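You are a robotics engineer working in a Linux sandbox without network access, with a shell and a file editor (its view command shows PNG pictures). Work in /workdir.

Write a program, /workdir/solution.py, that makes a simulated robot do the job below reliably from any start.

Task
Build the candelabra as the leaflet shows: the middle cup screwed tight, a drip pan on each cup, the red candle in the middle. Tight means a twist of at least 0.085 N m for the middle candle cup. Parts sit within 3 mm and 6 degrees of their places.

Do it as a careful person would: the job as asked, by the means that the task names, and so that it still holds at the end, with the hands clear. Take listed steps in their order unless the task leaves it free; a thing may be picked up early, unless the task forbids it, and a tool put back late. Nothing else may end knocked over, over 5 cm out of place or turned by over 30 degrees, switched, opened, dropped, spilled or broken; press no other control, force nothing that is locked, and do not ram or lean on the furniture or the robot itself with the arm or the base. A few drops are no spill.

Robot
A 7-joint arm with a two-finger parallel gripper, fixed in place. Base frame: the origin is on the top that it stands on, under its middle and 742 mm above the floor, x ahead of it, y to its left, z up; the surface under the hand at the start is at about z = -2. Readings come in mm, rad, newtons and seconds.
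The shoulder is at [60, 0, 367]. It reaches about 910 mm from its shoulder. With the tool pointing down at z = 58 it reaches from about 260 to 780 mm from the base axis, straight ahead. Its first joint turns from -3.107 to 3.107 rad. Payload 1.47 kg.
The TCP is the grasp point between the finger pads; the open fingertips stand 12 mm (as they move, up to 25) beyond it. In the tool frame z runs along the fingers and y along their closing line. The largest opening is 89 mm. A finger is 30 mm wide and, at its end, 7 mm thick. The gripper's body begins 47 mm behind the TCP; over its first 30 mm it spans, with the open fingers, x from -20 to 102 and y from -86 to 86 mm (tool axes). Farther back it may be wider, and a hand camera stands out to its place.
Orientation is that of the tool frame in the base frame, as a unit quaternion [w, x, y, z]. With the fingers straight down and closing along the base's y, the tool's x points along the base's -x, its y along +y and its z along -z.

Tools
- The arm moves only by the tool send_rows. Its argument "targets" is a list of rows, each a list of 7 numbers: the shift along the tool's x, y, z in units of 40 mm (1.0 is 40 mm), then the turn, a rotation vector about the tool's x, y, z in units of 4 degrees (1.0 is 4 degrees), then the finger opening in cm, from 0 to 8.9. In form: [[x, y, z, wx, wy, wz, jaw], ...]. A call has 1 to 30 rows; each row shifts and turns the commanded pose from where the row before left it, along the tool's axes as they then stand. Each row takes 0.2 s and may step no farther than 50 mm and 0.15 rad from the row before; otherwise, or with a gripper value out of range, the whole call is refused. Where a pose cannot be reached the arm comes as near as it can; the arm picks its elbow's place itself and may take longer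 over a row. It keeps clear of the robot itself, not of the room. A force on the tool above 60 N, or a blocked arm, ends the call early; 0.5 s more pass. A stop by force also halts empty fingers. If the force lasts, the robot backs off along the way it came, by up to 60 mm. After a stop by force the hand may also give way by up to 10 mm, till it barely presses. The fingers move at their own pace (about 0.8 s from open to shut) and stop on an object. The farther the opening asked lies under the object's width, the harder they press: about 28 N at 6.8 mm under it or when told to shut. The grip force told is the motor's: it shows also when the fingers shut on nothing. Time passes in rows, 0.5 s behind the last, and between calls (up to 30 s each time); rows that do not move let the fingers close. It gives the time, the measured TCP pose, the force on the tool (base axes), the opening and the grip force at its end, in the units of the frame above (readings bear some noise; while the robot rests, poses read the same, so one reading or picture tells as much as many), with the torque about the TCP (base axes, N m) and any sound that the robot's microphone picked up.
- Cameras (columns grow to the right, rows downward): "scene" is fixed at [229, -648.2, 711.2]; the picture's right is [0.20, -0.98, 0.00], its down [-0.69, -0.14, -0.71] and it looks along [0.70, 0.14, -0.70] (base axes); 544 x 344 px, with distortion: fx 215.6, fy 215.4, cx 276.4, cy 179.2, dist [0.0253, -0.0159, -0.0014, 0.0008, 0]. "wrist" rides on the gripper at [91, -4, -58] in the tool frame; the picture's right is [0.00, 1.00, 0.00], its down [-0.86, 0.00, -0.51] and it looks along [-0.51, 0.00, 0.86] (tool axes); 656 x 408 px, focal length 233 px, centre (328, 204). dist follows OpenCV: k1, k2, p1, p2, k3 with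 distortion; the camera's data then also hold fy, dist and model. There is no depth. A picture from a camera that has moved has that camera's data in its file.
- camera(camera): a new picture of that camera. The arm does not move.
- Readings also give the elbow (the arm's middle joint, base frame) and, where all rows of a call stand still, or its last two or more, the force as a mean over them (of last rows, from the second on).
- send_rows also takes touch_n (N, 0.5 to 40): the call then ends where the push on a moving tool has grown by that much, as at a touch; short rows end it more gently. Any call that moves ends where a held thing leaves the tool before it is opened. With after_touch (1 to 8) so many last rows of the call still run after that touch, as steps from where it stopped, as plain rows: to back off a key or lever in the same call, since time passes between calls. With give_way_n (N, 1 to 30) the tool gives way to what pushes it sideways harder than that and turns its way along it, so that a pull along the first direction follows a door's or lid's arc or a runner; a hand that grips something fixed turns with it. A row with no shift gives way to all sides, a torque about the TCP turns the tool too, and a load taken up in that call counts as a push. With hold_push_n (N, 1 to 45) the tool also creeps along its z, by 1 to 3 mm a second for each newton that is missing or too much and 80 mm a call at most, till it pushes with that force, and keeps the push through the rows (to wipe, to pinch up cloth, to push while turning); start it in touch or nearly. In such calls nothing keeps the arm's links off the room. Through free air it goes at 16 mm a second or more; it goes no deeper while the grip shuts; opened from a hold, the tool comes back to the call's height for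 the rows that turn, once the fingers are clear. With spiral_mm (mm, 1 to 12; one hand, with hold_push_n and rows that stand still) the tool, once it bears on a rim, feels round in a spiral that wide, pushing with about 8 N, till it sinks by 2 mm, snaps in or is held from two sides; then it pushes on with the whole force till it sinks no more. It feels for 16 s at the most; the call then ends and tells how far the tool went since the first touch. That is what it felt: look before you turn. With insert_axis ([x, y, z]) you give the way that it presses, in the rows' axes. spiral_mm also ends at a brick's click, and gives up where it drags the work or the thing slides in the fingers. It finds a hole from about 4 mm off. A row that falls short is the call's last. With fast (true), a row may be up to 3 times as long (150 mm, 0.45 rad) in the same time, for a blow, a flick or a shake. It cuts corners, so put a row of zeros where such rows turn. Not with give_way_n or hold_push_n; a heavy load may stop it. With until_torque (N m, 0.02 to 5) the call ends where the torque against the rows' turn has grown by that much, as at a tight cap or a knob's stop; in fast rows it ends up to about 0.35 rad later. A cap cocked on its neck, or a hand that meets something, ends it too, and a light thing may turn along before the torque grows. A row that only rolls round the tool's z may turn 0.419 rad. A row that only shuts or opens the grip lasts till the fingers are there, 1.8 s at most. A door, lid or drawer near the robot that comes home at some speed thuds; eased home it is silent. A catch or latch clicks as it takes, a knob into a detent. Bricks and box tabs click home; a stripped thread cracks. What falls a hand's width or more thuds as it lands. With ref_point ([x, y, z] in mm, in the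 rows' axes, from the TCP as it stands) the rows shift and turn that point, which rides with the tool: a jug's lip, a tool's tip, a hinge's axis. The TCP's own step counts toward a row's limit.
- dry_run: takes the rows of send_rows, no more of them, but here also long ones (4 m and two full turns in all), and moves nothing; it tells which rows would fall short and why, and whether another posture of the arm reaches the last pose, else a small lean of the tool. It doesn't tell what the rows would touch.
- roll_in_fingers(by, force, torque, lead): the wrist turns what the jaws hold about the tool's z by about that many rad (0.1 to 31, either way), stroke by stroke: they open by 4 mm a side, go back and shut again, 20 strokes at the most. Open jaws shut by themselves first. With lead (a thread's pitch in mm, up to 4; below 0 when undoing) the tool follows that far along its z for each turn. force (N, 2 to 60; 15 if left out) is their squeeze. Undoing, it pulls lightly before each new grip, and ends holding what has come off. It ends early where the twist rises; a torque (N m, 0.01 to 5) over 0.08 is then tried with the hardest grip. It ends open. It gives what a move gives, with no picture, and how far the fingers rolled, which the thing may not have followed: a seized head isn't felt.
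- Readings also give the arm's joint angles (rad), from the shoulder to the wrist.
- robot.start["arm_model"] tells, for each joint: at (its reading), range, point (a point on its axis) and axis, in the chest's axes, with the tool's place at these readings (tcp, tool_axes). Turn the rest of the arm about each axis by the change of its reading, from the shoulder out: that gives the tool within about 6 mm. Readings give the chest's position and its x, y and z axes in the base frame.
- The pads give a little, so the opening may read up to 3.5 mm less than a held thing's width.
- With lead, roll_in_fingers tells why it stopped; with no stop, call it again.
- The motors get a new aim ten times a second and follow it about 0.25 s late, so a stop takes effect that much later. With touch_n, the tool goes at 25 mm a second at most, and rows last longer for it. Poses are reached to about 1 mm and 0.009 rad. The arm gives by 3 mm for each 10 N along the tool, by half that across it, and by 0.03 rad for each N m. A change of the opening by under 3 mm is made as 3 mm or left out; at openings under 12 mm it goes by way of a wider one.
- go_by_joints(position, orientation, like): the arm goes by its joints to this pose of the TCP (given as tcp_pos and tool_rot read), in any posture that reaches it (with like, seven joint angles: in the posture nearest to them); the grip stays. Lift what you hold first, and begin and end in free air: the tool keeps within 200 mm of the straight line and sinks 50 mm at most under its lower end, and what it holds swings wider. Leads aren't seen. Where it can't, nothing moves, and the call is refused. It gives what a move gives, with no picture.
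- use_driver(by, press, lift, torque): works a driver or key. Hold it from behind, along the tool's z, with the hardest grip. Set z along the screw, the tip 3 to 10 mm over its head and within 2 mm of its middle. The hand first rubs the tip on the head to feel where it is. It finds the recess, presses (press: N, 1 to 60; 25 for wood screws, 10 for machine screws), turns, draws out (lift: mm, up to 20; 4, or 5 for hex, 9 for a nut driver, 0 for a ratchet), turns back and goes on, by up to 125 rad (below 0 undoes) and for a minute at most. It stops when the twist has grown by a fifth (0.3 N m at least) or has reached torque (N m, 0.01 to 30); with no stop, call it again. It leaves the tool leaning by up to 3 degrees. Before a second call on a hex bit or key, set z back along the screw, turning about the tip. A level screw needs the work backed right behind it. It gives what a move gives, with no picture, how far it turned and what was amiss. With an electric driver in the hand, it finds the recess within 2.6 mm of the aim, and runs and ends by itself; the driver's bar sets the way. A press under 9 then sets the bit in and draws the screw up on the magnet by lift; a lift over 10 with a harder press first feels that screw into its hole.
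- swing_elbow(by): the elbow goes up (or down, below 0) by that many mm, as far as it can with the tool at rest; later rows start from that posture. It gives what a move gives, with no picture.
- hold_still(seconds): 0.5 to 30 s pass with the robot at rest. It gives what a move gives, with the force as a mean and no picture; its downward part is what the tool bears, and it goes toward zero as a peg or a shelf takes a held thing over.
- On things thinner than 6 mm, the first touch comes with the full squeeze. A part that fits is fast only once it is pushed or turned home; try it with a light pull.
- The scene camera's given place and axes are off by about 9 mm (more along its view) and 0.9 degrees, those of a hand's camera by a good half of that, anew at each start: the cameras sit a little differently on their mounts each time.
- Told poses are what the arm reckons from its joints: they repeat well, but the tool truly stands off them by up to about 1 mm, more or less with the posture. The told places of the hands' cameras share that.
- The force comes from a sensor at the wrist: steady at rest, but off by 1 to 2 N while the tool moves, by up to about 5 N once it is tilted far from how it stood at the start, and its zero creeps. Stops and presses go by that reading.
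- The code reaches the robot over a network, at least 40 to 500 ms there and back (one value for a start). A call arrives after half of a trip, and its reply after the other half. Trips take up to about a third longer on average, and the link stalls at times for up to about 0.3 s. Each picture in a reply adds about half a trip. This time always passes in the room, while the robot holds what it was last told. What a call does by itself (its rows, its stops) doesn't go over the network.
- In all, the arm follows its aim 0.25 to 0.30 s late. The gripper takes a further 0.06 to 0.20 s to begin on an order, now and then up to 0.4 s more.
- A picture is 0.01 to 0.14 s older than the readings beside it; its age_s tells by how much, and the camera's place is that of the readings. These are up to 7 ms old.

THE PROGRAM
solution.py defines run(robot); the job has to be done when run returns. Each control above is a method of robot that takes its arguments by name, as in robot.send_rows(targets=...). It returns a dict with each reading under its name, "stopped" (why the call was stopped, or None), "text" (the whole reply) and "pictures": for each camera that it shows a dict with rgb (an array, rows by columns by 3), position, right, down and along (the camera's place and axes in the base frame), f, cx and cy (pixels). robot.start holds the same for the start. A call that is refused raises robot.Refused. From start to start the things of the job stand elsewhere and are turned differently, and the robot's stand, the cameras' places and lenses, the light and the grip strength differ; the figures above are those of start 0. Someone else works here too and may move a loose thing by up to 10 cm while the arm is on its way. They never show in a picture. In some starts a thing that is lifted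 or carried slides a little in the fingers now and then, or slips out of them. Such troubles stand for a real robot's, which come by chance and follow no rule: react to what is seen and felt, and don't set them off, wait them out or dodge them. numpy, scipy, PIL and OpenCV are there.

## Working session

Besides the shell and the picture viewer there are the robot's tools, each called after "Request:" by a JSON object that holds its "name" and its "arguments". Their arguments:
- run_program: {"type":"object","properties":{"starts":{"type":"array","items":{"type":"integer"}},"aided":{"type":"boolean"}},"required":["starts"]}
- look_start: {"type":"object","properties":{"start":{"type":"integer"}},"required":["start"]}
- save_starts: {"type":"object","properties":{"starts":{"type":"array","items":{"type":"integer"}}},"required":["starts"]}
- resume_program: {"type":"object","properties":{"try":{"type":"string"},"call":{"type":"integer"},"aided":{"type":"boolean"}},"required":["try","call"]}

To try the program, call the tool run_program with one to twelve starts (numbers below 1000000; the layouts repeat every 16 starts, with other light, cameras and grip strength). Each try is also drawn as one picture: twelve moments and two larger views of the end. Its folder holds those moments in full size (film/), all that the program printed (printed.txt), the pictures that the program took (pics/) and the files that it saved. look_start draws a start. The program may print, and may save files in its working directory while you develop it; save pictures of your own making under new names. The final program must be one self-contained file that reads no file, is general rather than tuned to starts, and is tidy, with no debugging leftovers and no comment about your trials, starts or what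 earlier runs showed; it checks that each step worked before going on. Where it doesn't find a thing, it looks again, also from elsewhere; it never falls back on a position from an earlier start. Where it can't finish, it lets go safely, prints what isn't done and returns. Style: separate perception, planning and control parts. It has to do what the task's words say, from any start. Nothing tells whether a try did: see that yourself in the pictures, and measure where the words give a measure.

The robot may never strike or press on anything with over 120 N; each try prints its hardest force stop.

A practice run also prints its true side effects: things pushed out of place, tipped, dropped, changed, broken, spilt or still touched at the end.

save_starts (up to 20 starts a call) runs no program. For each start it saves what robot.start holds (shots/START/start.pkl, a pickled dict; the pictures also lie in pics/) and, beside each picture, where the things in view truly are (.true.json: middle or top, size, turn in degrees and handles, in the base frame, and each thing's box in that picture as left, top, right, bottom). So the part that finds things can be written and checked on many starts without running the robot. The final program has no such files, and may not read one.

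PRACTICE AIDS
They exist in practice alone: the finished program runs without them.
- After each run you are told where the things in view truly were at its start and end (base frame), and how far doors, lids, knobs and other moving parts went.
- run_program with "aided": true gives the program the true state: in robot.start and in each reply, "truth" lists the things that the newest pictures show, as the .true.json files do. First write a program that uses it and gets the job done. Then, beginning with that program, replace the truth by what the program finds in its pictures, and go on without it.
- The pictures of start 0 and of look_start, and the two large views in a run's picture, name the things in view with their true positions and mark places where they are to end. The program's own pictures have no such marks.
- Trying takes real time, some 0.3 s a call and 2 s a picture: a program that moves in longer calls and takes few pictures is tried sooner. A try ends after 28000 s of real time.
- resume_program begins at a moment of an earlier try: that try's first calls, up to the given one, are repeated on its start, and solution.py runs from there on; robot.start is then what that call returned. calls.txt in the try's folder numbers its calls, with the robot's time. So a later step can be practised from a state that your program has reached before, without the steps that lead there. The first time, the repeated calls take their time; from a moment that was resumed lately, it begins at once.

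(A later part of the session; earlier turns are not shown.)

```bash
cd /workdir && wc -l src/*.py && cat src/56_builder.py
```

```text
   122 src/10_geometry.py
   287 src/20_solids.py
   125 src/22_parts.py
    30 src/24_leaflet.py
   203 src/30_view.py
   100 src/32_calibration.py
   304 src/34_search.py
   177 src/36_scene.py
    63 src/38_hold.py
   111 src/40_kinematics.py
   151 src/42_space.py
   283 src/44_grasps.py
   163 src/50_manipulator.py
   162 src/52_observer.py
   199 src/54_handler.py
   102 src/56_builder.py
  2582 total
class Builder:
    """Decides what is to be done next, until the candelabra is built."""

    PATIENCE = 45

    def __init__(self, robot):
        kinematics = Kinematics(robot.start)
        self.scene = Scene()
        self.planner = Planner(kinematics, self.scene)
        self.arm = Manipulator(robot, self.planner, Calibration(kinematics))
        self.observer = Observer(self.arm)
        self.handler = Handler(self.observer)
        self.doubts, self.fetches, self.insertions_left = [], 0, 0
        self.clearings_left, self.inspected, self.reported = 8, False, set()

    def fetch(self, parts, seats):
        """Takes one of the parts, the most hemmed in first, to put it into one of the seats or else aside."""
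        parts = sorted(parts, key=self.planner.room_beside_arms)
        part = self.handler.last_put_down if self.handler.last_put_down in parts else parts[self.fetches // 2 % len(parts)]
        self.fetches += 1
        part = self.observer.inspect(part)
        part = self.scene.replace(part, self.planner.squared_up(part))
        pick = self.planner.choose_pick(part, seats, self.fetches)
        if not pick:
            raise Setback(f"there is no way to take the {part.shape.name}")
        self.insertions_left = 3 if pick.goals.seats else 0
        self.handler.grasp(part, pick)

    def deliver(self, seats):
        """Puts the held part into a seat or, failing that, down on the table."""
        self.insertions_left -= 1
        if not (self.insertions_left >= 0 and self.arm.hold.certain and self.handler.insert(seats)):
            self.handler.put_down()

    def advance(self):
        """Does the next thing that is due; false if there is none."""
        scene, observer, seats = self.scene, self.observer, self.scene.open_seats()
        if scene.work_lost:
            observer.find_work()
        elif self.doubts:
            observer.review(self.doubts.pop())
        elif scene.unchecked:
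            observer.confirm(scene.unchecked[0])
        elif not seats:
            if self.inspected:
                return False
            observer.inspect_work()
            self.inspected = True
        elif not scene.work_measured:
            observer.measure_work()
        elif self.arm.hold:
            self.deliver(seats)
        elif scene.missing() and observer.hints or not scene.lying(seats[0].shape):
            observer.search()
        elif seats[0].shape is ARM and self.clearings_left and (in_the_way := self.planner.under_arms()):
            self.clearings_left -= 1
            self.fetch(in_the_way, [])
            self.fetches = 0
        else:
            self.fetch(scene.lying(seats[0].shape), seats)
        return True

    def attempt(self, step):
        """Takes a step; after a setback, says so and notes where to look again. Returns what the step does, else true."""
        try:
            return step()
        except (Setback, self.arm.robot.Refused) as setback:
            if str(setback) not in self.reported:
                print(f"Trying again: {setback}.")
            self.reported.add(str(setback))
            if (place := getattr(setback, "place", None)) is not None:
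                self.doubts.append(place)
            return True

    def build(self):
        self.observer.survey()
        most, idle = 0, 0
        while self.attempt(self.advance):
            idle += 1
            if len(self.scene.mounted) > most and not self.scene.unchecked:
                most, idle, self.fetches, self.reported = len(self.scene.mounted), 0, 0, set()
            if idle > self.PATIENCE:
                raise Impasse("too many tries have failed")

    def withdraw(self):
        """Sets down what the hand still holds and takes the hand clear."""
        for _ in range(4):
            if self.arm.hold:
                self.attempt(self.handler.put_down)
        self.attempt(lambda: self.arm.climb(self.scene.skyline + 120))


def run(robot):
    builder = Builder(robot)
    try:
        builder.build()
        print("The candelabra is built, and each part was seen to sit in its place.")
    except (Impasse, robot.Refused) as trouble:
        undone = [seat.name for seat in SEATS if seat not in builder.scene.mounted or seat in builder.scene.unchecked]
        print(f"Stopped: {trouble}. Not done: {', '.join(undone) or 'the last inspection'}.")
    if builder.scene.foot:
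        builder.withdraw()
```

```bash
cd /workdir && cat src/44_grasps.py
```

```text
FINGER_ROOM, SCANT_ROOM = 16.0, 7.0


class Grasps:
    """The ways in which the hand can take a part by one grip.

    poses: the tool in the part's frame, as (kinds, copies by the part's symmetry, 4, 4).
    """

    DEPTH_COSTS = {4.5: 0.9, 7: 0.45, 11: 0.15, 16: 0.0}
    SIDE_COSTS = {0: 0.0, -6: 0.25, 6: 0.25, -10.5: 0.6, 10.5: 0.6}

    def __init__(self, part, grip):
        self.grip, self.width = grip, part.scale * grip.width
        self.openings = self.width, self.width + FINGER_ROOM
        tilt, depth, side = grid(rad(np.arange(-180, 180, 10)), list(self.DEPTH_COSTS), list(self.SIDE_COSTS)).T
        place = frame(grip.place[:3, :3], part.scale * grip.place[:3, 3])
        poses = place @ turn(np.outer(tilt, Y)) @ DOWN @ shift(np.outer(side, X) + np.outer(depth - finger_reach(self.width), Z))
        balls = hand_balls(self.width)
        gaps = part.at(np.eye(4)).distance(apply_each(poses, balls[:, :3])) - balls[:, 3]
        fits = (gaps.min(1) > -1.2) & (gaps[:, :len(PALM_BALLS)].min(1) > 8)
        self.poses = spins(part.shape.folds) @ poses[fits, None]
        self.costs = grip.cost + np.array([self.DEPTH_COSTS[d] + self.SIDE_COSTS[s] for d, s in zip(depth, side)])[fits]
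        patches, radii = pad_contacts(part.at(np.eye(4)), poses[fits], self.width)
        held = inverse(poses[fits])
        self.costs += 0.3 * ramp(radii, 12.5, 6.5)
        self.leverage = abs(np.cross(held[:, :3, 3] - patches, held[:, :3, 2])[:, 1]) / np.maximum(radii, 1)
        self.camera_x = self.poses[:, 0, 0] @ (*CAMERA_PLACE, 1)
        self.coaxial = (abs(self.poses[:, 0, :2, 2:]) < 1e-6).all((1, 2))

    def costs_for(self, goals):
        """The cup has to be held along its axis to be screwed on.

        An arm has to be held firmly, or a push on its tenon swivels it, and so that the stem does not hide it.
        """
        shape = goals.seats[0].shape if goals.seats else None
        if shape is CUP:
            return np.where(self.coaxial, self.costs, np.inf)
        if shape is ARM:
            return np.where(self.camera_x > 0, self.costs + 4 * ramp(self.leverage, 2.5, 4.5) + 2 * ramp(self.camera_x, 15, 0), np.inf)
        return self.costs


class Manner:
    """How the fingers come to a part: with so much room, lengthwise or by the way by which they take it out."""

    def __init__(self, way, room, lengthwise):
        self.way, self.room, self.lengthwise = way, room, lengthwise


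class Pick:
    """How to take a part: the tool's pose in the part's frame, the manner, and where the part can then go."""

    def __init__(self, grasp, grip, manner, goals, cost):
        self.grasp, self.grip, self.manner, self.goals, self.cost = grasp, grip, manner, goals, cost


class Goals:
    """Poses at any of which a part may be put, coming down from so high above them."""

    def __init__(self, poses, height, costs=0.0, seats=None):
        self.poses, self.height, self.seats = np.asarray(poses), height, seats
        self.costs = np.broadcast_to(costs, len(poses))


class Planner:
    """Chooses grasps, places and viewpoints that the arm can reach without touching anything."""

    HOVER, SEATING_WEIGHT = 55.0, 3.0

    def __init__(self, kinematics, scene):
        self.kinematics, self.scene = kinematics, scene
        self.known_grasps, self.shunned = {}, []
        self.random = np.random.default_rng(0)

    def space(self, without=()):
        return Space(self.kinematics, self.scene.table, self.scene.obstacles(without), self.shunned)

    def grasps(self, shape):
        if shape not in self.known_grasps:
            self.known_grasps[shape] = [Grasps(Body(shape, scale=self.scene.foot.scale), grip) for grip in shape.grips]
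        return self.known_grasps[shape]

    def squared_up(self, part):
        """A round part with its y axis level and, if it stands upright, with its x axis pointing away from the robot."""
        if part.shape.folds != ROUND:
            return part
        across = np.cross(Z, part.axis if abs(part.axis[2]) < 0.97 else part.position - self.kinematics.shoulder)
        return part.at(axes_frame(across, part.axis, part.position))

    def seat_goals(self, seats):
        return Goals([self.scene.seat_pose(seat) for seat in seats], self.scene.foot.scale * seats[0].gates[0] + self.HOVER, seats=seats)

    def way_out(self, part, direction, space):
        """The shortest move in this direction that frees the part; None if the part would run into something."""
        lengths = np.arange(0, 181, 10)
        gaps = space.tool_gaps(shift(np.outer(lengths, direction)), body_balls(part))
        passable = np.minimum.accumulate(gaps) > min(gaps[0], 1) - 2.5
        free = passable & (gaps > 10) & (lengths >= self.HOVER)
        return lengths[free.argmax()] * direction if free.any() else None

    def brushes(self, part, tools, width, manner):
        """Whether the open fingers would brush the part on their way to or from these poses."""
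        alone, way = Space(self.kinematics, -np.inf, [part]), open_way(tools, unit(manner.way), manner.lengthwise)
        gaps = [alone.tool_gaps(shift(length * way) @ tools, hand_balls(width + manner.room)) for length in (8, 20, 35)]
        return np.min(gaps, 0) < 0.2 * manner.room

    def way_off(self, part, tool, width, height):
        """The move by which the opened fingers leave a part."""
        return open_way(tool, height * Z, self.brushes(part, tool[None], width, Manner(Z, FINGER_ROOM, False))[0])

    def taking_costs(self, part, poses, width, manner, space):
        tools = part.pose @ poses
        costs = space.shaft_costs(tools, manner.way, (width, width + manner.room), manner.lengthwise)
        free = np.isfinite(costs)
        costs[free] += np.where(self.brushes(part, tools[free], width, manner), np.inf, 2 * (manner.room < FINGER_ROOM))
        return costs

    def putting_costs(self, poses, goals, openings, space):
        """For each kind of grasp, the cost of the best among a few of its most promising goals."""
        tools = (goals.poses[:, None] @ poses[:, None]).reshape(len(poses), -1, 4, 4)
        extra = np.repeat(goals.costs, poses.shape[1])
        camera_outward = dot(heading(self.kinematics.azimuth(tools[..., :3, 3])), tools[..., :3, 0])
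        promise = space.rough_costs(tools, openings[0]) + extra + (camera_outward < -0.6)
        chosen = np.argsort(promise + self.random.uniform(0, 1, promise.shape), axis=1)[:, :max(8, 160 // len(poses))]
        tools = tools[np.arange(len(poses))[:, None], chosen]
        return (space.shaft_costs(tools, goals.height * Z, openings) + extra[chosen]).min(1)

    def batches(self, part, goals, space):
        """The kinds of grasp that may do, in batches, each with a lower bound on its cost; the most promising first."""
        batches = []
        for grasps in self.grasps(part.shape):
            bounds = grasps.costs_for(goals) + space.rough_costs(part.pose @ grasps.poses, grasps.width).min(1)
            kinds = np.flatnonzero(np.isfinite(bounds))
            copies = grasps.poses[kinds, ::max(part.shape.folds // (8 if goals.seats else 2), 1)]
            putting = space.rough_costs(goals.poses[:, None, None] @ copies, grasps.width)
            bounds[kinds] += (putting.min(2) + goals.costs[:, None]).min(0)
            kinds = kinds[np.argsort(bounds[kinds])][:np.isfinite(bounds[kinds]).sum()]
            size = 240 // max(part.shape.folds, 8)
            batches += [(bounds[kinds[first]], grasps, kinds[first:first + size]) for first in range(0, len(kinds), size)]
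        return sorted(batches, key=lambda batch: batch[0])

    def best_pick(self, part, goals, manner, batches, space):
        """Goes through the batches until none that is left can do much better than the best so far."""
        best, patience = None, 8
        for bound, grasps, kinds in batches:
            patience -= best is not None
            if best and (best.cost < bound + 0.5 or not patience):
                break
            taking = self.taking_costs(part, grasps.poses[kinds], grasps.width, manner, space)
            costs = grasps.costs_for(goals)[kinds] + taking.min(1)
            free = costs < (best.cost if best else np.inf)
            if free.any():
                costs[free] += self.putting_costs(grasps.poses[kinds[free]], goals, grasps.openings, space)
            if costs.min() < (best.cost if best else np.inf):
                kind = costs.argmin()
                best = Pick(grasps.poses[kinds[kind], taking[kind].argmin()], grasps.grip, manner, goals, costs[kind])
        return best

    def manners(self, part, space):
        """The manners in which the part might be taken, the plainest first."""
        slants = unit(heading(self.kinematics.azimuth(part.middle) + rad([180, 120, 240, 60, 300])) + 0.8 * Z)
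        for direction in [Z, *slants]:
            if (way := self.way_out(part, direction, space)) is not None:
                for room, lengthwise in itertools.product((FINGER_ROOM, SCANT_ROOM), (False, True)):
                    yield Manner(way, room, lengthwise)

    def pick(self, part, goals):
        """A good way to take the part so that it can be put at one of the goals; None if there is none."""
        space = self.space([part])
        batches = self.batches(part, goals, space)[:60]
        manners = itertools.islice(self.manners(part, space), 2 if goals.seats else 8)
        return next(filter(None, (self.best_pick(part, goals, manner, batches, space) for manner in manners)), None)

    def room_beside_arms(self, part):
        """How far the mounted arms will be from the part and from the hand, which leans back to reach a far one."""
        lean = 170 * ramp(self.kinematics.radius(part.middle), 720, 850) * heading(self.kinematics.azimuth(part.middle))
        return self.scene.distance_from_arms(np.linspace(part.middle, part.middle - lean, 8)).min()

    def under_arms(self):
        """The loose parts that the mounted arms would keep the hand from, but for the arm that goes in first."""
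        first = min(self.scene.lying(ARM), key=self.room_beside_arms)
        return [part for part in self.scene.loose if part is not first and self.room_beside_arms(part) < 48]

    def free_spots(self, part):
        """A few open places on the table, and how poor each is."""
        scene, across = self.scene, np.arange(-450, 451, 15)
        spots = scene.foot.position + grid(across, across, [0])
        spots = spots[np.all([scene.on_table(spots + 0.5 * part.radius * step) for step in (X, Y, -X, -Y)], 0)]
        room = np.min([body.distance(spots + height * Z) for body in scene.obstacles([part]) for height in (12, 70)], 0)
        from_arms = scene.distance_from_arms(spots)
        costs = (2 * ramp(room - 0.8 * part.radius, 70, 0) ** 2 + abs(self.kinematics.radius(spots) - 480) / 200
                 + ramp(from_arms, 110, 30) + 3 * (from_arms < 55) + norm(spots - part.middle, axis=1) / 1000)
        costs[room < 0.5 * part.radius + 10] = np.inf
        for _ in range(6):
            if np.isfinite(costs).any():
                spot = spots[costs.argmin()]
                yield spot, costs.min() / 2
                costs[norm(spots - spot, axis=1) < 60] = np.inf

    def onward_costs(self, part, poses):
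        """What it would cost to take the part to its seat from each of these poses, which are all of one rest."""
        seats, best = self.scene.open_seats(), np.full(len(poses), 10 + 2.5 * angle_between(poses[0, :3, 2], Z))
        if not seats or seats[0].shape is not part.shape:
            return 0 * best
        goals, space = self.seat_goals(seats), self.space([part])
        nearby = part.at(frame(poses[0, :3, :3], [450, 0, poses[0, 2, 3]]))
        for _, grasps, kinds in self.batches(nearby, goals, space)[:6]:
            seating = grasps.costs_for(goals)[kinds] + self.putting_costs(grasps.poses[kinds], goals, grasps.openings, space)
            promise = seating[:, None] + space.rough_costs(nearby.pose @ grasps.poses[kinds], grasps.width)
            for kind, copy in zip(*np.unravel_index(np.argsort(promise, axis=None)[:16:5], promise.shape)):
                if (better := promise[kind, copy] < best).any():
                    taking = space.shaft_costs(poses[better] @ grasps.poses[kinds[kind], copy], self.HOVER * Z, grasps.openings)
                    best[better] = np.minimum(best[better], seating[kind] + taking)
        return best

    def rest_goals(self, part, rest, rank):
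        """The poses in which the part can be left on the table in this rest."""
        lifted = shift(-np.r_[part.at(rest).middle[:2], part.at(rest).surface[:, 2].min()]) @ rest
        turns = spins(1 if part.shape.folds == ROUND and abs(rest[2, 2]) > 0.99 else 12)
        entries = [(shift(spot) @ turn(self.kinematics.azimuth(spot) * Z) @ spin @ lifted, poorness)
                   for spot, poorness in self.free_spots(part) for spin in turns]
        poses, costs = np.array([pose for pose, _ in entries]), np.array([poorness for _, poorness in entries])
        free = Space(self.kinematics, -np.inf, self.scene.obstacles([part])).tool_gaps(poses, body_balls(part.at(np.eye(4)))) > 12
        if not free.any():
            return None
        return Goals(poses[free], self.HOVER, 2 * rank + costs[free] + self.SEATING_WEIGHT * self.onward_costs(part, poses[free]))

    def pick_to_put_down(self, part):
        """The best way to move the part to an open place, from where it will be handy to take."""
        picks = [self.pick(part, goals) for rank, rest in enumerate(part.shape.stances) if (goals := self.rest_goals(part, rest, rank))]
        return min(filter(None, picks), key=lambda pick: pick.cost, default=None)

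    def choose_pick(self, part, seats, urgency):
        """Straight to a seat, unless that is awkward and the part can first be set down handier."""
        direct = self.pick(part, self.seat_goals(seats)) if seats else None
        if direct and direct.cost < 3.5 + urgency:
            return direct
        aside = self.pick_to_put_down(part)
        return aside if not direct or aside and aside.cost + urgency < self.SEATING_WEIGHT * direct.cost else direct

    def placing(self, hold, goals, joints):
        """The cost of the best goal for the held part, its index, and which of its symmetric turns to give the part."""
        held, width = hold.part, hold.width
        turns = spins(held.shape.folds)
        tools = (goals.poses[:, None] @ turns @ inverse(held.pose)).reshape(-1, 4, 4)
        costs = np.repeat(goals.costs, len(turns)) + self.space().shaft_costs(tools, goals.height * Z, (width, width + FINGER_ROOM))
        costs += 0.05 * abs(self.kinematics.first_guess(tools)[:, 6] - joints[6])
        goal, spin = divmod(costs.argmin(), len(turns))
        return costs.min(), goal, turns[spin]

    def resting_place(self, hold, tool, joints):
        """A pose on the table for the held part: in one of its rests if possible, else as the hand holds it."""
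        as_held = [frame((pose @ hold.part.pose)[:3, :3]) for pose in (DOWN, tool)]
        least, best = np.inf, None
        for rank, rest in enumerate([*hold.part.shape.stances, *as_held]):
            if (best is None or rank < len(hold.part.shape.stances)) and (goals := self.rest_goals(hold.body(tool), rest, rank)):
                cost, goal, spin = self.placing(hold, goals, joints)
                if cost < least:
                    least, best = cost, goals.poses[goal] @ spin
        return best

    def viewpoints(self, point, mount, balls, joints, eyes, nearest):
        """Postures from which the camera sees the point from another side than from these eyes, the best first."""
        side, lean, roll, distance = grid(rad([0, 90, 180, 270]), rad([0, 20, 45]), rad(np.arange(0, 360, 30)),
                                          nearest * np.array([1, 1.3, 1.7])).T
        distinct = (side == 0) | (lean == rad(20))
        tools = leaning(self.kinematics.azimuth(point) + side, lean, roll)[distinct]
        along = (tools @ mount)[:, :3, 2]
        places = point - distance[distinct, None] * along
        tools[:, :3, 3] = places - (tools @ mount)[:, :3, 3]
        costs = (2 * distance / nearest + 0.3 * lean)[distinct] + ramp(-along[:, 2], 0.88, 1)
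        for eye in eyes:
            costs += 3 * ramp(angle_between(places - point, eye - point), rad(48), 0)
        for body in self.scene.near(point):
            if body.distance(point[None])[0] > 12:
                costs += 2 * body.crossed(places, along, 0, norm(places - point, axis=1), -6)
        space = self.space()
        free = space.tool_gaps(tools, balls) >= Space.AMPLE
        postures, reached = self.kinematics.solve(tools[free])
        reached &= space.arm_gaps(postures) >= Space.AMPLE
        postures, costs = postures[reached], (costs + space.misgivings(tools))[free][reached]
        return postures[np.argsort(costs + 0.5 * self.kinematics.strain(postures) + 0.1 * abs(postures - joints).sum(1))]
```

```bash
cd /workdir && cat src/54_handler.py src/38_hold.py
```

```text
def ring_of_nudges(radius, count):
    """Sideways shifts all round, those along the part's x axis first."""
    return list(shift(radius * heading(np.array(sorted(wrap(np.arange(count) * 2 * np.pi / count), key=abs)))))


class Handler:
    """The things that the hand does with a part."""

    LIGHT, GENTLE, FIRM, SNAGGED = 1.5, 2.8, 6.0, 11.0
    SQUEEZE = 9.0
    TIGHTENING = 1.5 * TIGHT
    SHIFTS = ring_of_nudges(1.2, 6) + ring_of_nudges(2.5, 8)
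    TWISTS = list(turn(np.outer(rad([3, -3, 6, -6, 9, -9]), Z)))
    WIGGLES = [*turn(rad(2) * np.array([Y, -Y, X, -X, Z, -Z])), *ring_of_nudges(0.8, 4)]

    def __init__(self, observer):
        self.observer, self.arm = observer, observer.arm
        self.planner, self.scene = observer.planner, observer.scene
        self.last_put_down = None

    def grasp(self, part, pick):
        """Takes the part and lifts it clear."""
        arm, scene = self.arm, self.scene
        tool, manner = part.pose @ pick.grasp, pick.manner
        way = open_way(tool, manner.way, manner.lengthwise)
        width = part.scale * pick.grip.width
        arm.set_jaw(width + manner.room)
        arm.travel_to(tool, way)
        try:
            for share in (0.5, 0):
                if not scene.still_there(part, [self.observer.view()]):
                    raise Setback(f"the {part.shape.name} was moved", part.middle)
                if not arm.move(shift(share * way) @ tool, 4, touch_n=arm.GUARD):
                    raise Setback("the hand met something", part.middle)
            arm.set_jaw(width - self.SQUEEZE)
            if not -4 < arm.opening - width < 3:
                arm.set_jaw(width + manner.room)
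                raise Setback(f"the fingers missed the {part.shape.name}", part.middle)
        except Setback:
            self.planner.shunned.append(tool)
            arm.move(shift(way) @ tool, 10)
            raise
        scene.replace(part, None)
        arm.hold = Hold(part.at(inverse(arm.tool) @ part.pose), pick.grip)
        if not arm.move_by(manner.way, 4, touch_n=self.SNAGGED):
            self.planner.shunned.append(tool)
            arm.move(tool, 4, touch_n=2 * self.SNAGGED)
            self.release(scene.replace(None, part), width, Planner.HOVER)
            raise Setback(f"the {part.shape.name} does not come free", part.middle)
        self.observer.view()

    def release(self, part, width, height):
        """Opens the fingers and takes them off a part that they hold at this width."""
        self.arm.hold = None
        self.arm.set_jaw(width + FINGER_ROOM)
        self.arm.move_by(self.planner.way_off(part, self.arm.tool, width, height), 10)

    def height_over(self, pose):
        return self.arm.held.position[2] - pose[2, 3]

    def lower(self, pose, gates, force, below=10):
        """Lowers the held part to a pose, slowly near these heights, until it bears; returns its height."""
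        heights = [self.height_over(pose)]
        while heights[-1] > -below:
            clear = min(abs(heights[-1] - gate + 1) for gate in [*gates, 0])
            heights.append(heights[-1] - np.clip((clear - 3) / 2, 0.6, 3))
        self.arm.follow(shift(np.outer(heights, Z)) @ self.arm.tool_for(pose), touch_n=force)
        return self.height_over(pose)

    def put_down(self):
        """Sets the held part down at a free place on the table."""
        arm = self.arm
        pose = self.planner.resting_place(arm.hold, arm.tool, arm.joints)
        if pose is None:
            raise Setback(f"there is no room to put the {arm.held.shape.name} down")
        arm.travel_to(arm.tool_for(pose), Planner.HOVER * Z)
        self.observer.view()
        height = self.lower(pose, [], self.LIGHT, 20)
        if height < -19 or height > 8 and arm.hold.certain:
            self.planner.shunned.append(arm.tool_for(pose))
            arm.move(shift(Planner.HOVER * Z) @ arm.tool_for(pose))
            raise Setback("the part did not come to bear on the table", pose[:3, 3])
        self.last_put_down = self.scene.replace(None, arm.held)
        self.release(arm.held, arm.hold.width, Planner.HOVER)

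    def line_up(self, seat, spin, height):
        """Looks at the seat and at the held part, and brings the part to this height over it; returns its goal."""
        if not self.scene.follow_seat(seat, [self.observer.view()]):
            raise Setback("the candelabra is not where it was")
        pose = self.scene.seat_pose(seat) @ spin
        tool = shift(height * Z) @ self.arm.tool_for(pose)
        askew = gap(tool, self.arm.tool)[1] > rad(22) or angle_between(self.arm.held.axis, pose[:3, 2]) > rad(5)
        if askew or not self.arm.hold.certain:
            raise Setback(f"the {seat.shape.name} has turned in the fingers")
        if not self.arm.move(tool, 5, touch_n=self.GENTLE):
            raise Setback(f"the {seat.shape.name} met something above its seat", pose[:3, 3])
        return pose

    def slide_on(self, pose, gates, home):
        """Lowers the part until it is home or on a rim; where it binds, gives way to the side and wiggles it.

        An arm is pushed but gently until its tenon is well inside the socket, or it would swivel in the fingers.
        """
        hanging, delicate = self.arm.force, self.arm.held.shape is ARM
        allowed = (0, 2, 4) if delicate else (1, 3, 7)
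        height, pushes = self.lower(pose, gates, self.LIGHT), 0
        for wiggle in [np.eye(4)] * 3 + self.WIGGLES:
            on_rim, shallow = any(abs(height - gates - 1) < 2.1), any(abs(height - gates + 1.5) < 4.6)
            if height < home or pushes >= allowed[0 if on_rim else 1 if shallow else 2]:
                break
            sideways = (self.arm.force - hanging) * [1, 1, 0]
            pose = shift(0.6 * unit(sideways) * (norm(sideways) > 0.9)) @ pose
            before, height = height, self.lower(pose @ wiggle, gates, self.GENTLE if shallow and delicate else self.FIRM)
            pushes = pushes + 1 if before - height < 3 else 0
        return height

    def feel_in(self, seat, spin):
        """Lowers the held part into its seat; where it catches on a rim, lifts it and tries again close by."""
        arm, gates = self.arm, self.scene.foot.scale * np.array(seat.gates)
        height, home = gates[0], gates[0] - 4 if seat.shape is CUP else 1.8
        unseen_slide = 5.0 * (seat.shape in CANDLES)
        self.line_up(seat, spin, height + 10)
        for nudge in [np.eye(4)] * 2 + self.TWISTS * (seat.shape is HUB) + self.SHIFTS:
            pose = self.line_up(seat, spin @ nudge, height + 3)
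            height = self.slide_on(pose, gates, home)
            if height < home + unseen_slide:
                in_place = self.scene.follow_work([self.observer.view()])
                if not (in_place and arm.hold.certain and -9 < self.height_over(pose) < home + unseen_slide + 1.5):
                    raise Setback(f"the {seat.shape.name} does not bear on its seat")
                return
            gates += 0.5 * (height + 0.3 - gates) * (abs(height - gates - 1) < 2.1)
            height = min(gates[gates > height - 1], default=height)
            arm.move_by((height + 3 - self.height_over(pose)) * Z, 5)
        raise Setback(f"the {seat.name} does not go in")

    def tighten(self, width):
        """Turns the cup on in small steps; true once the twist, measured at rest, is well above what is asked."""
        arm = self.arm
        arm.set_jaw(width + FINGER_ROOM)
        arm.rest()
        slack = arm.twist
        arm.set_jaw(width - self.SQUEEZE)
        for _ in range(16):
            arm.move(arm.aim @ turn(rad(0.6) * Z))
            if tight := abs(arm.twist - slack) >= self.TIGHTENING:
                break
        arm.set_jaw(width + FINGER_ROOM)
        return tight

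    def screw(self, seat):
        """Runs the held cup down its thread and tightens it. If it does not come home, it is taken off again."""
        arm, scene = self.arm, self.scene
        hold, lead, to_go = arm.hold, scene.foot.scale * THREAD_PITCH, self.height_over(scene.seat_pose(seat))
        scene.work_lost = True
        for _ in range(6):
            advance, stop = arm.roll(lead, self.TIGHTENING)
            to_go -= advance
            if stop and self.tighten(hold.width):
                cup = scene.part_over(seat, [self.observer.view()], 0.3)
                if (scene.misfit(seat, cup) if cup else 1.5) < (2 if to_go < 2.5 else 1):
                    return
                break
        for _ in range(5):
            if "come off" in arm.roll(-lead, 3 * self.TIGHTENING)[1]:
                arm.set_jaw(hold.width - self.SQUEEZE)
                arm.hold = hold
                raise Setback("the middle cup did not screw home")
            arm.set_jaw(hold.width + FINGER_ROOM)
        raise Impasse("the middle cup can neither be screwed home nor taken off again")

    def insert(self, seats):
        """Puts the held part into one of the seats and lets go; false if none of them can be reached.

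        A part that does not go in is lifted off again, unless it sticks fast; then it is left there to be looked at.
        """
        arm, scene, goals = self.arm, self.scene, self.planner.seat_goals(seats)
        cost, goal, spin = self.planner.placing(arm.hold, goals, arm.joints)
        if not np.isfinite(cost):
            return False
        seat, hold = seats[goal], arm.hold
        arm.travel_to(arm.tool_for(scene.seat_pose(seat) @ spin), goals.height * Z)
        above = arm.aim
        try:
            self.feel_in(seat, spin)
            if seat.shape is CUP:
                self.screw(seat)
        except Setback:
            self.planner.shunned.append(stuck := arm.aim)
            if arm.move_by((above - stuck)[2, 3] * Z, 5, touch_n=self.SNAGGED) or not arm.hold:
                raise
            arm.move(stuck, 4, touch_n=2 * self.SNAGGED)
            if seat.shape is CUP:
                self.screw(seat)
        part = hold.part.at(scene.seat_pose(seat) @ spin)
        self.release(part, hold.width, goals.height)
        scene.mounted[seat] = part
        if seat.shape is not CUP:
            scene.unchecked.append(seat)
        return True
class Hold:
    """A part between the fingers, with its pose in the tool's frame."""

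    SLIPS = ((0.85, grid([0], [0], [-4, 0, 4])),
             (0.72, grid([-4, 0, 4, 9], [-4, 0, 4], [-8, 0, 8])),
             (0.62, grid([0], [0], np.arange(-90, 91, 7.5))))

    def __init__(self, part, grip):
        place = part.pose @ grip.place
        point = part.point(grip.place[:3, 3])
        self.grip, self.width, self.certain = grip, part.scale * grip.width, True
        if grip.round:
            squaring = swing(place[:3, 2], unit(place[:3, 2] * [1, 0, 1]))
        else:
            squaring = swing(place[:3, 1], np.sign(place[1, 1]) * Y)
        self.part = part.at(shift(-point[1] * Y) @ turned_about(part.pose, squaring, point))

    def body(self, tool):
        return self.part.at(tool @ self.part.pose)

    def pivot(self, tool):
        """The point about which the part can swivel."""
        return apply(tool, pad_contacts(self.part, np.eye(4)[None], self.width)[0][0])

    def best_fit(self, view, others, guesses, freedom, reaches):
        """Fits each guess, within what the fingers allow; returns the best and how far the view bears it out."""
        fits, pivot = [], self.pivot(view.tool)
        for guess in guesses:
            axes = axes_frame(view.tool[:3, 1], (guess.pose @ self.grip.place)[:3, 2])[:3, :3]
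            prior = leeway((freedom, 0.1, freedom), (0.2, 2 * freedom, 2 * freedom if self.grip.round else 0.2), axes=axes)
            body = fit(guess, [view], prior, others, reaches, pivot)
            fits.append((body, Agreement(body, [view], others, 1.3, 0.7)))
        return max(fits, key=lambda pair: pair[1].evidence)

    def slipped(self, view, others, slips):
        """The best fit near the poses into which these slides (down, sideways) and swivels would bring the part."""
        body, pivot, closing = self.body(view.tool), self.pivot(view.tool), view.tool[:3, 1]
        down = unit(closing[2] * closing - Z)
        guesses = [body.at(shift(drop * down + side * np.cross(closing, down)) @ turned_about(body.pose, rad(angle) * closing, pivot))
                   for drop, side, angle in slips]
        widest = np.clip(4 * view.focal / norm(body.surface - view.eye, axis=1).min(), 8, 24)
        return self.best_fit(view, others, guesses, 4, (widest, widest / 2, 4, 2, 1.5))

    def lookalike(self, view, others, body):
        """The best fit among the poses in which the end that is nearest to the camera looks much as it does in this one."""
        end = np.average(body.surface, 0, norm(body.surface - view.eye, axis=1) ** -12.0)
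        guesses = [body.at(shift(depth * unit(end - view.eye)) @ turned_about(body.pose, rad(angle) * view.tool[:3, 1], end))
                   for depth, angle in grid(np.arange(-7.5, 8, 2.5), np.arange(-9, 10, 3))]
        return self.best_fit(view, others, guesses, 2, (4, 2, 1.5))

    def follow(self, view, others):
        """Takes up how the part now sits in the fingers; the farther it seems to have slipped, the better that has to fit."""
        best, agreement = self.best_fit(view, others, [self.body(view.tool)], 1, (4, 3, 1.5, 1.5))
        for doubtful, slips in self.SLIPS:
            if agreement.share < doubtful:
                rival, challenge = self.slipped(view, others, slips)
                margin = 0.03 * np.sqrt(1 + norm(rival.surface - best.surface, axis=1).mean())
                if challenge.share > agreement.share + margin and challenge.evidence > agreement.evidence + 100 * margin:
                    best, agreement = self.lookalike(view, others, rival)
        self.certain = agreement.share > 0.5
        if self.certain:
            self.part = best.at(inverse(view.tool) @ best.pose)
        return agreement.share
```

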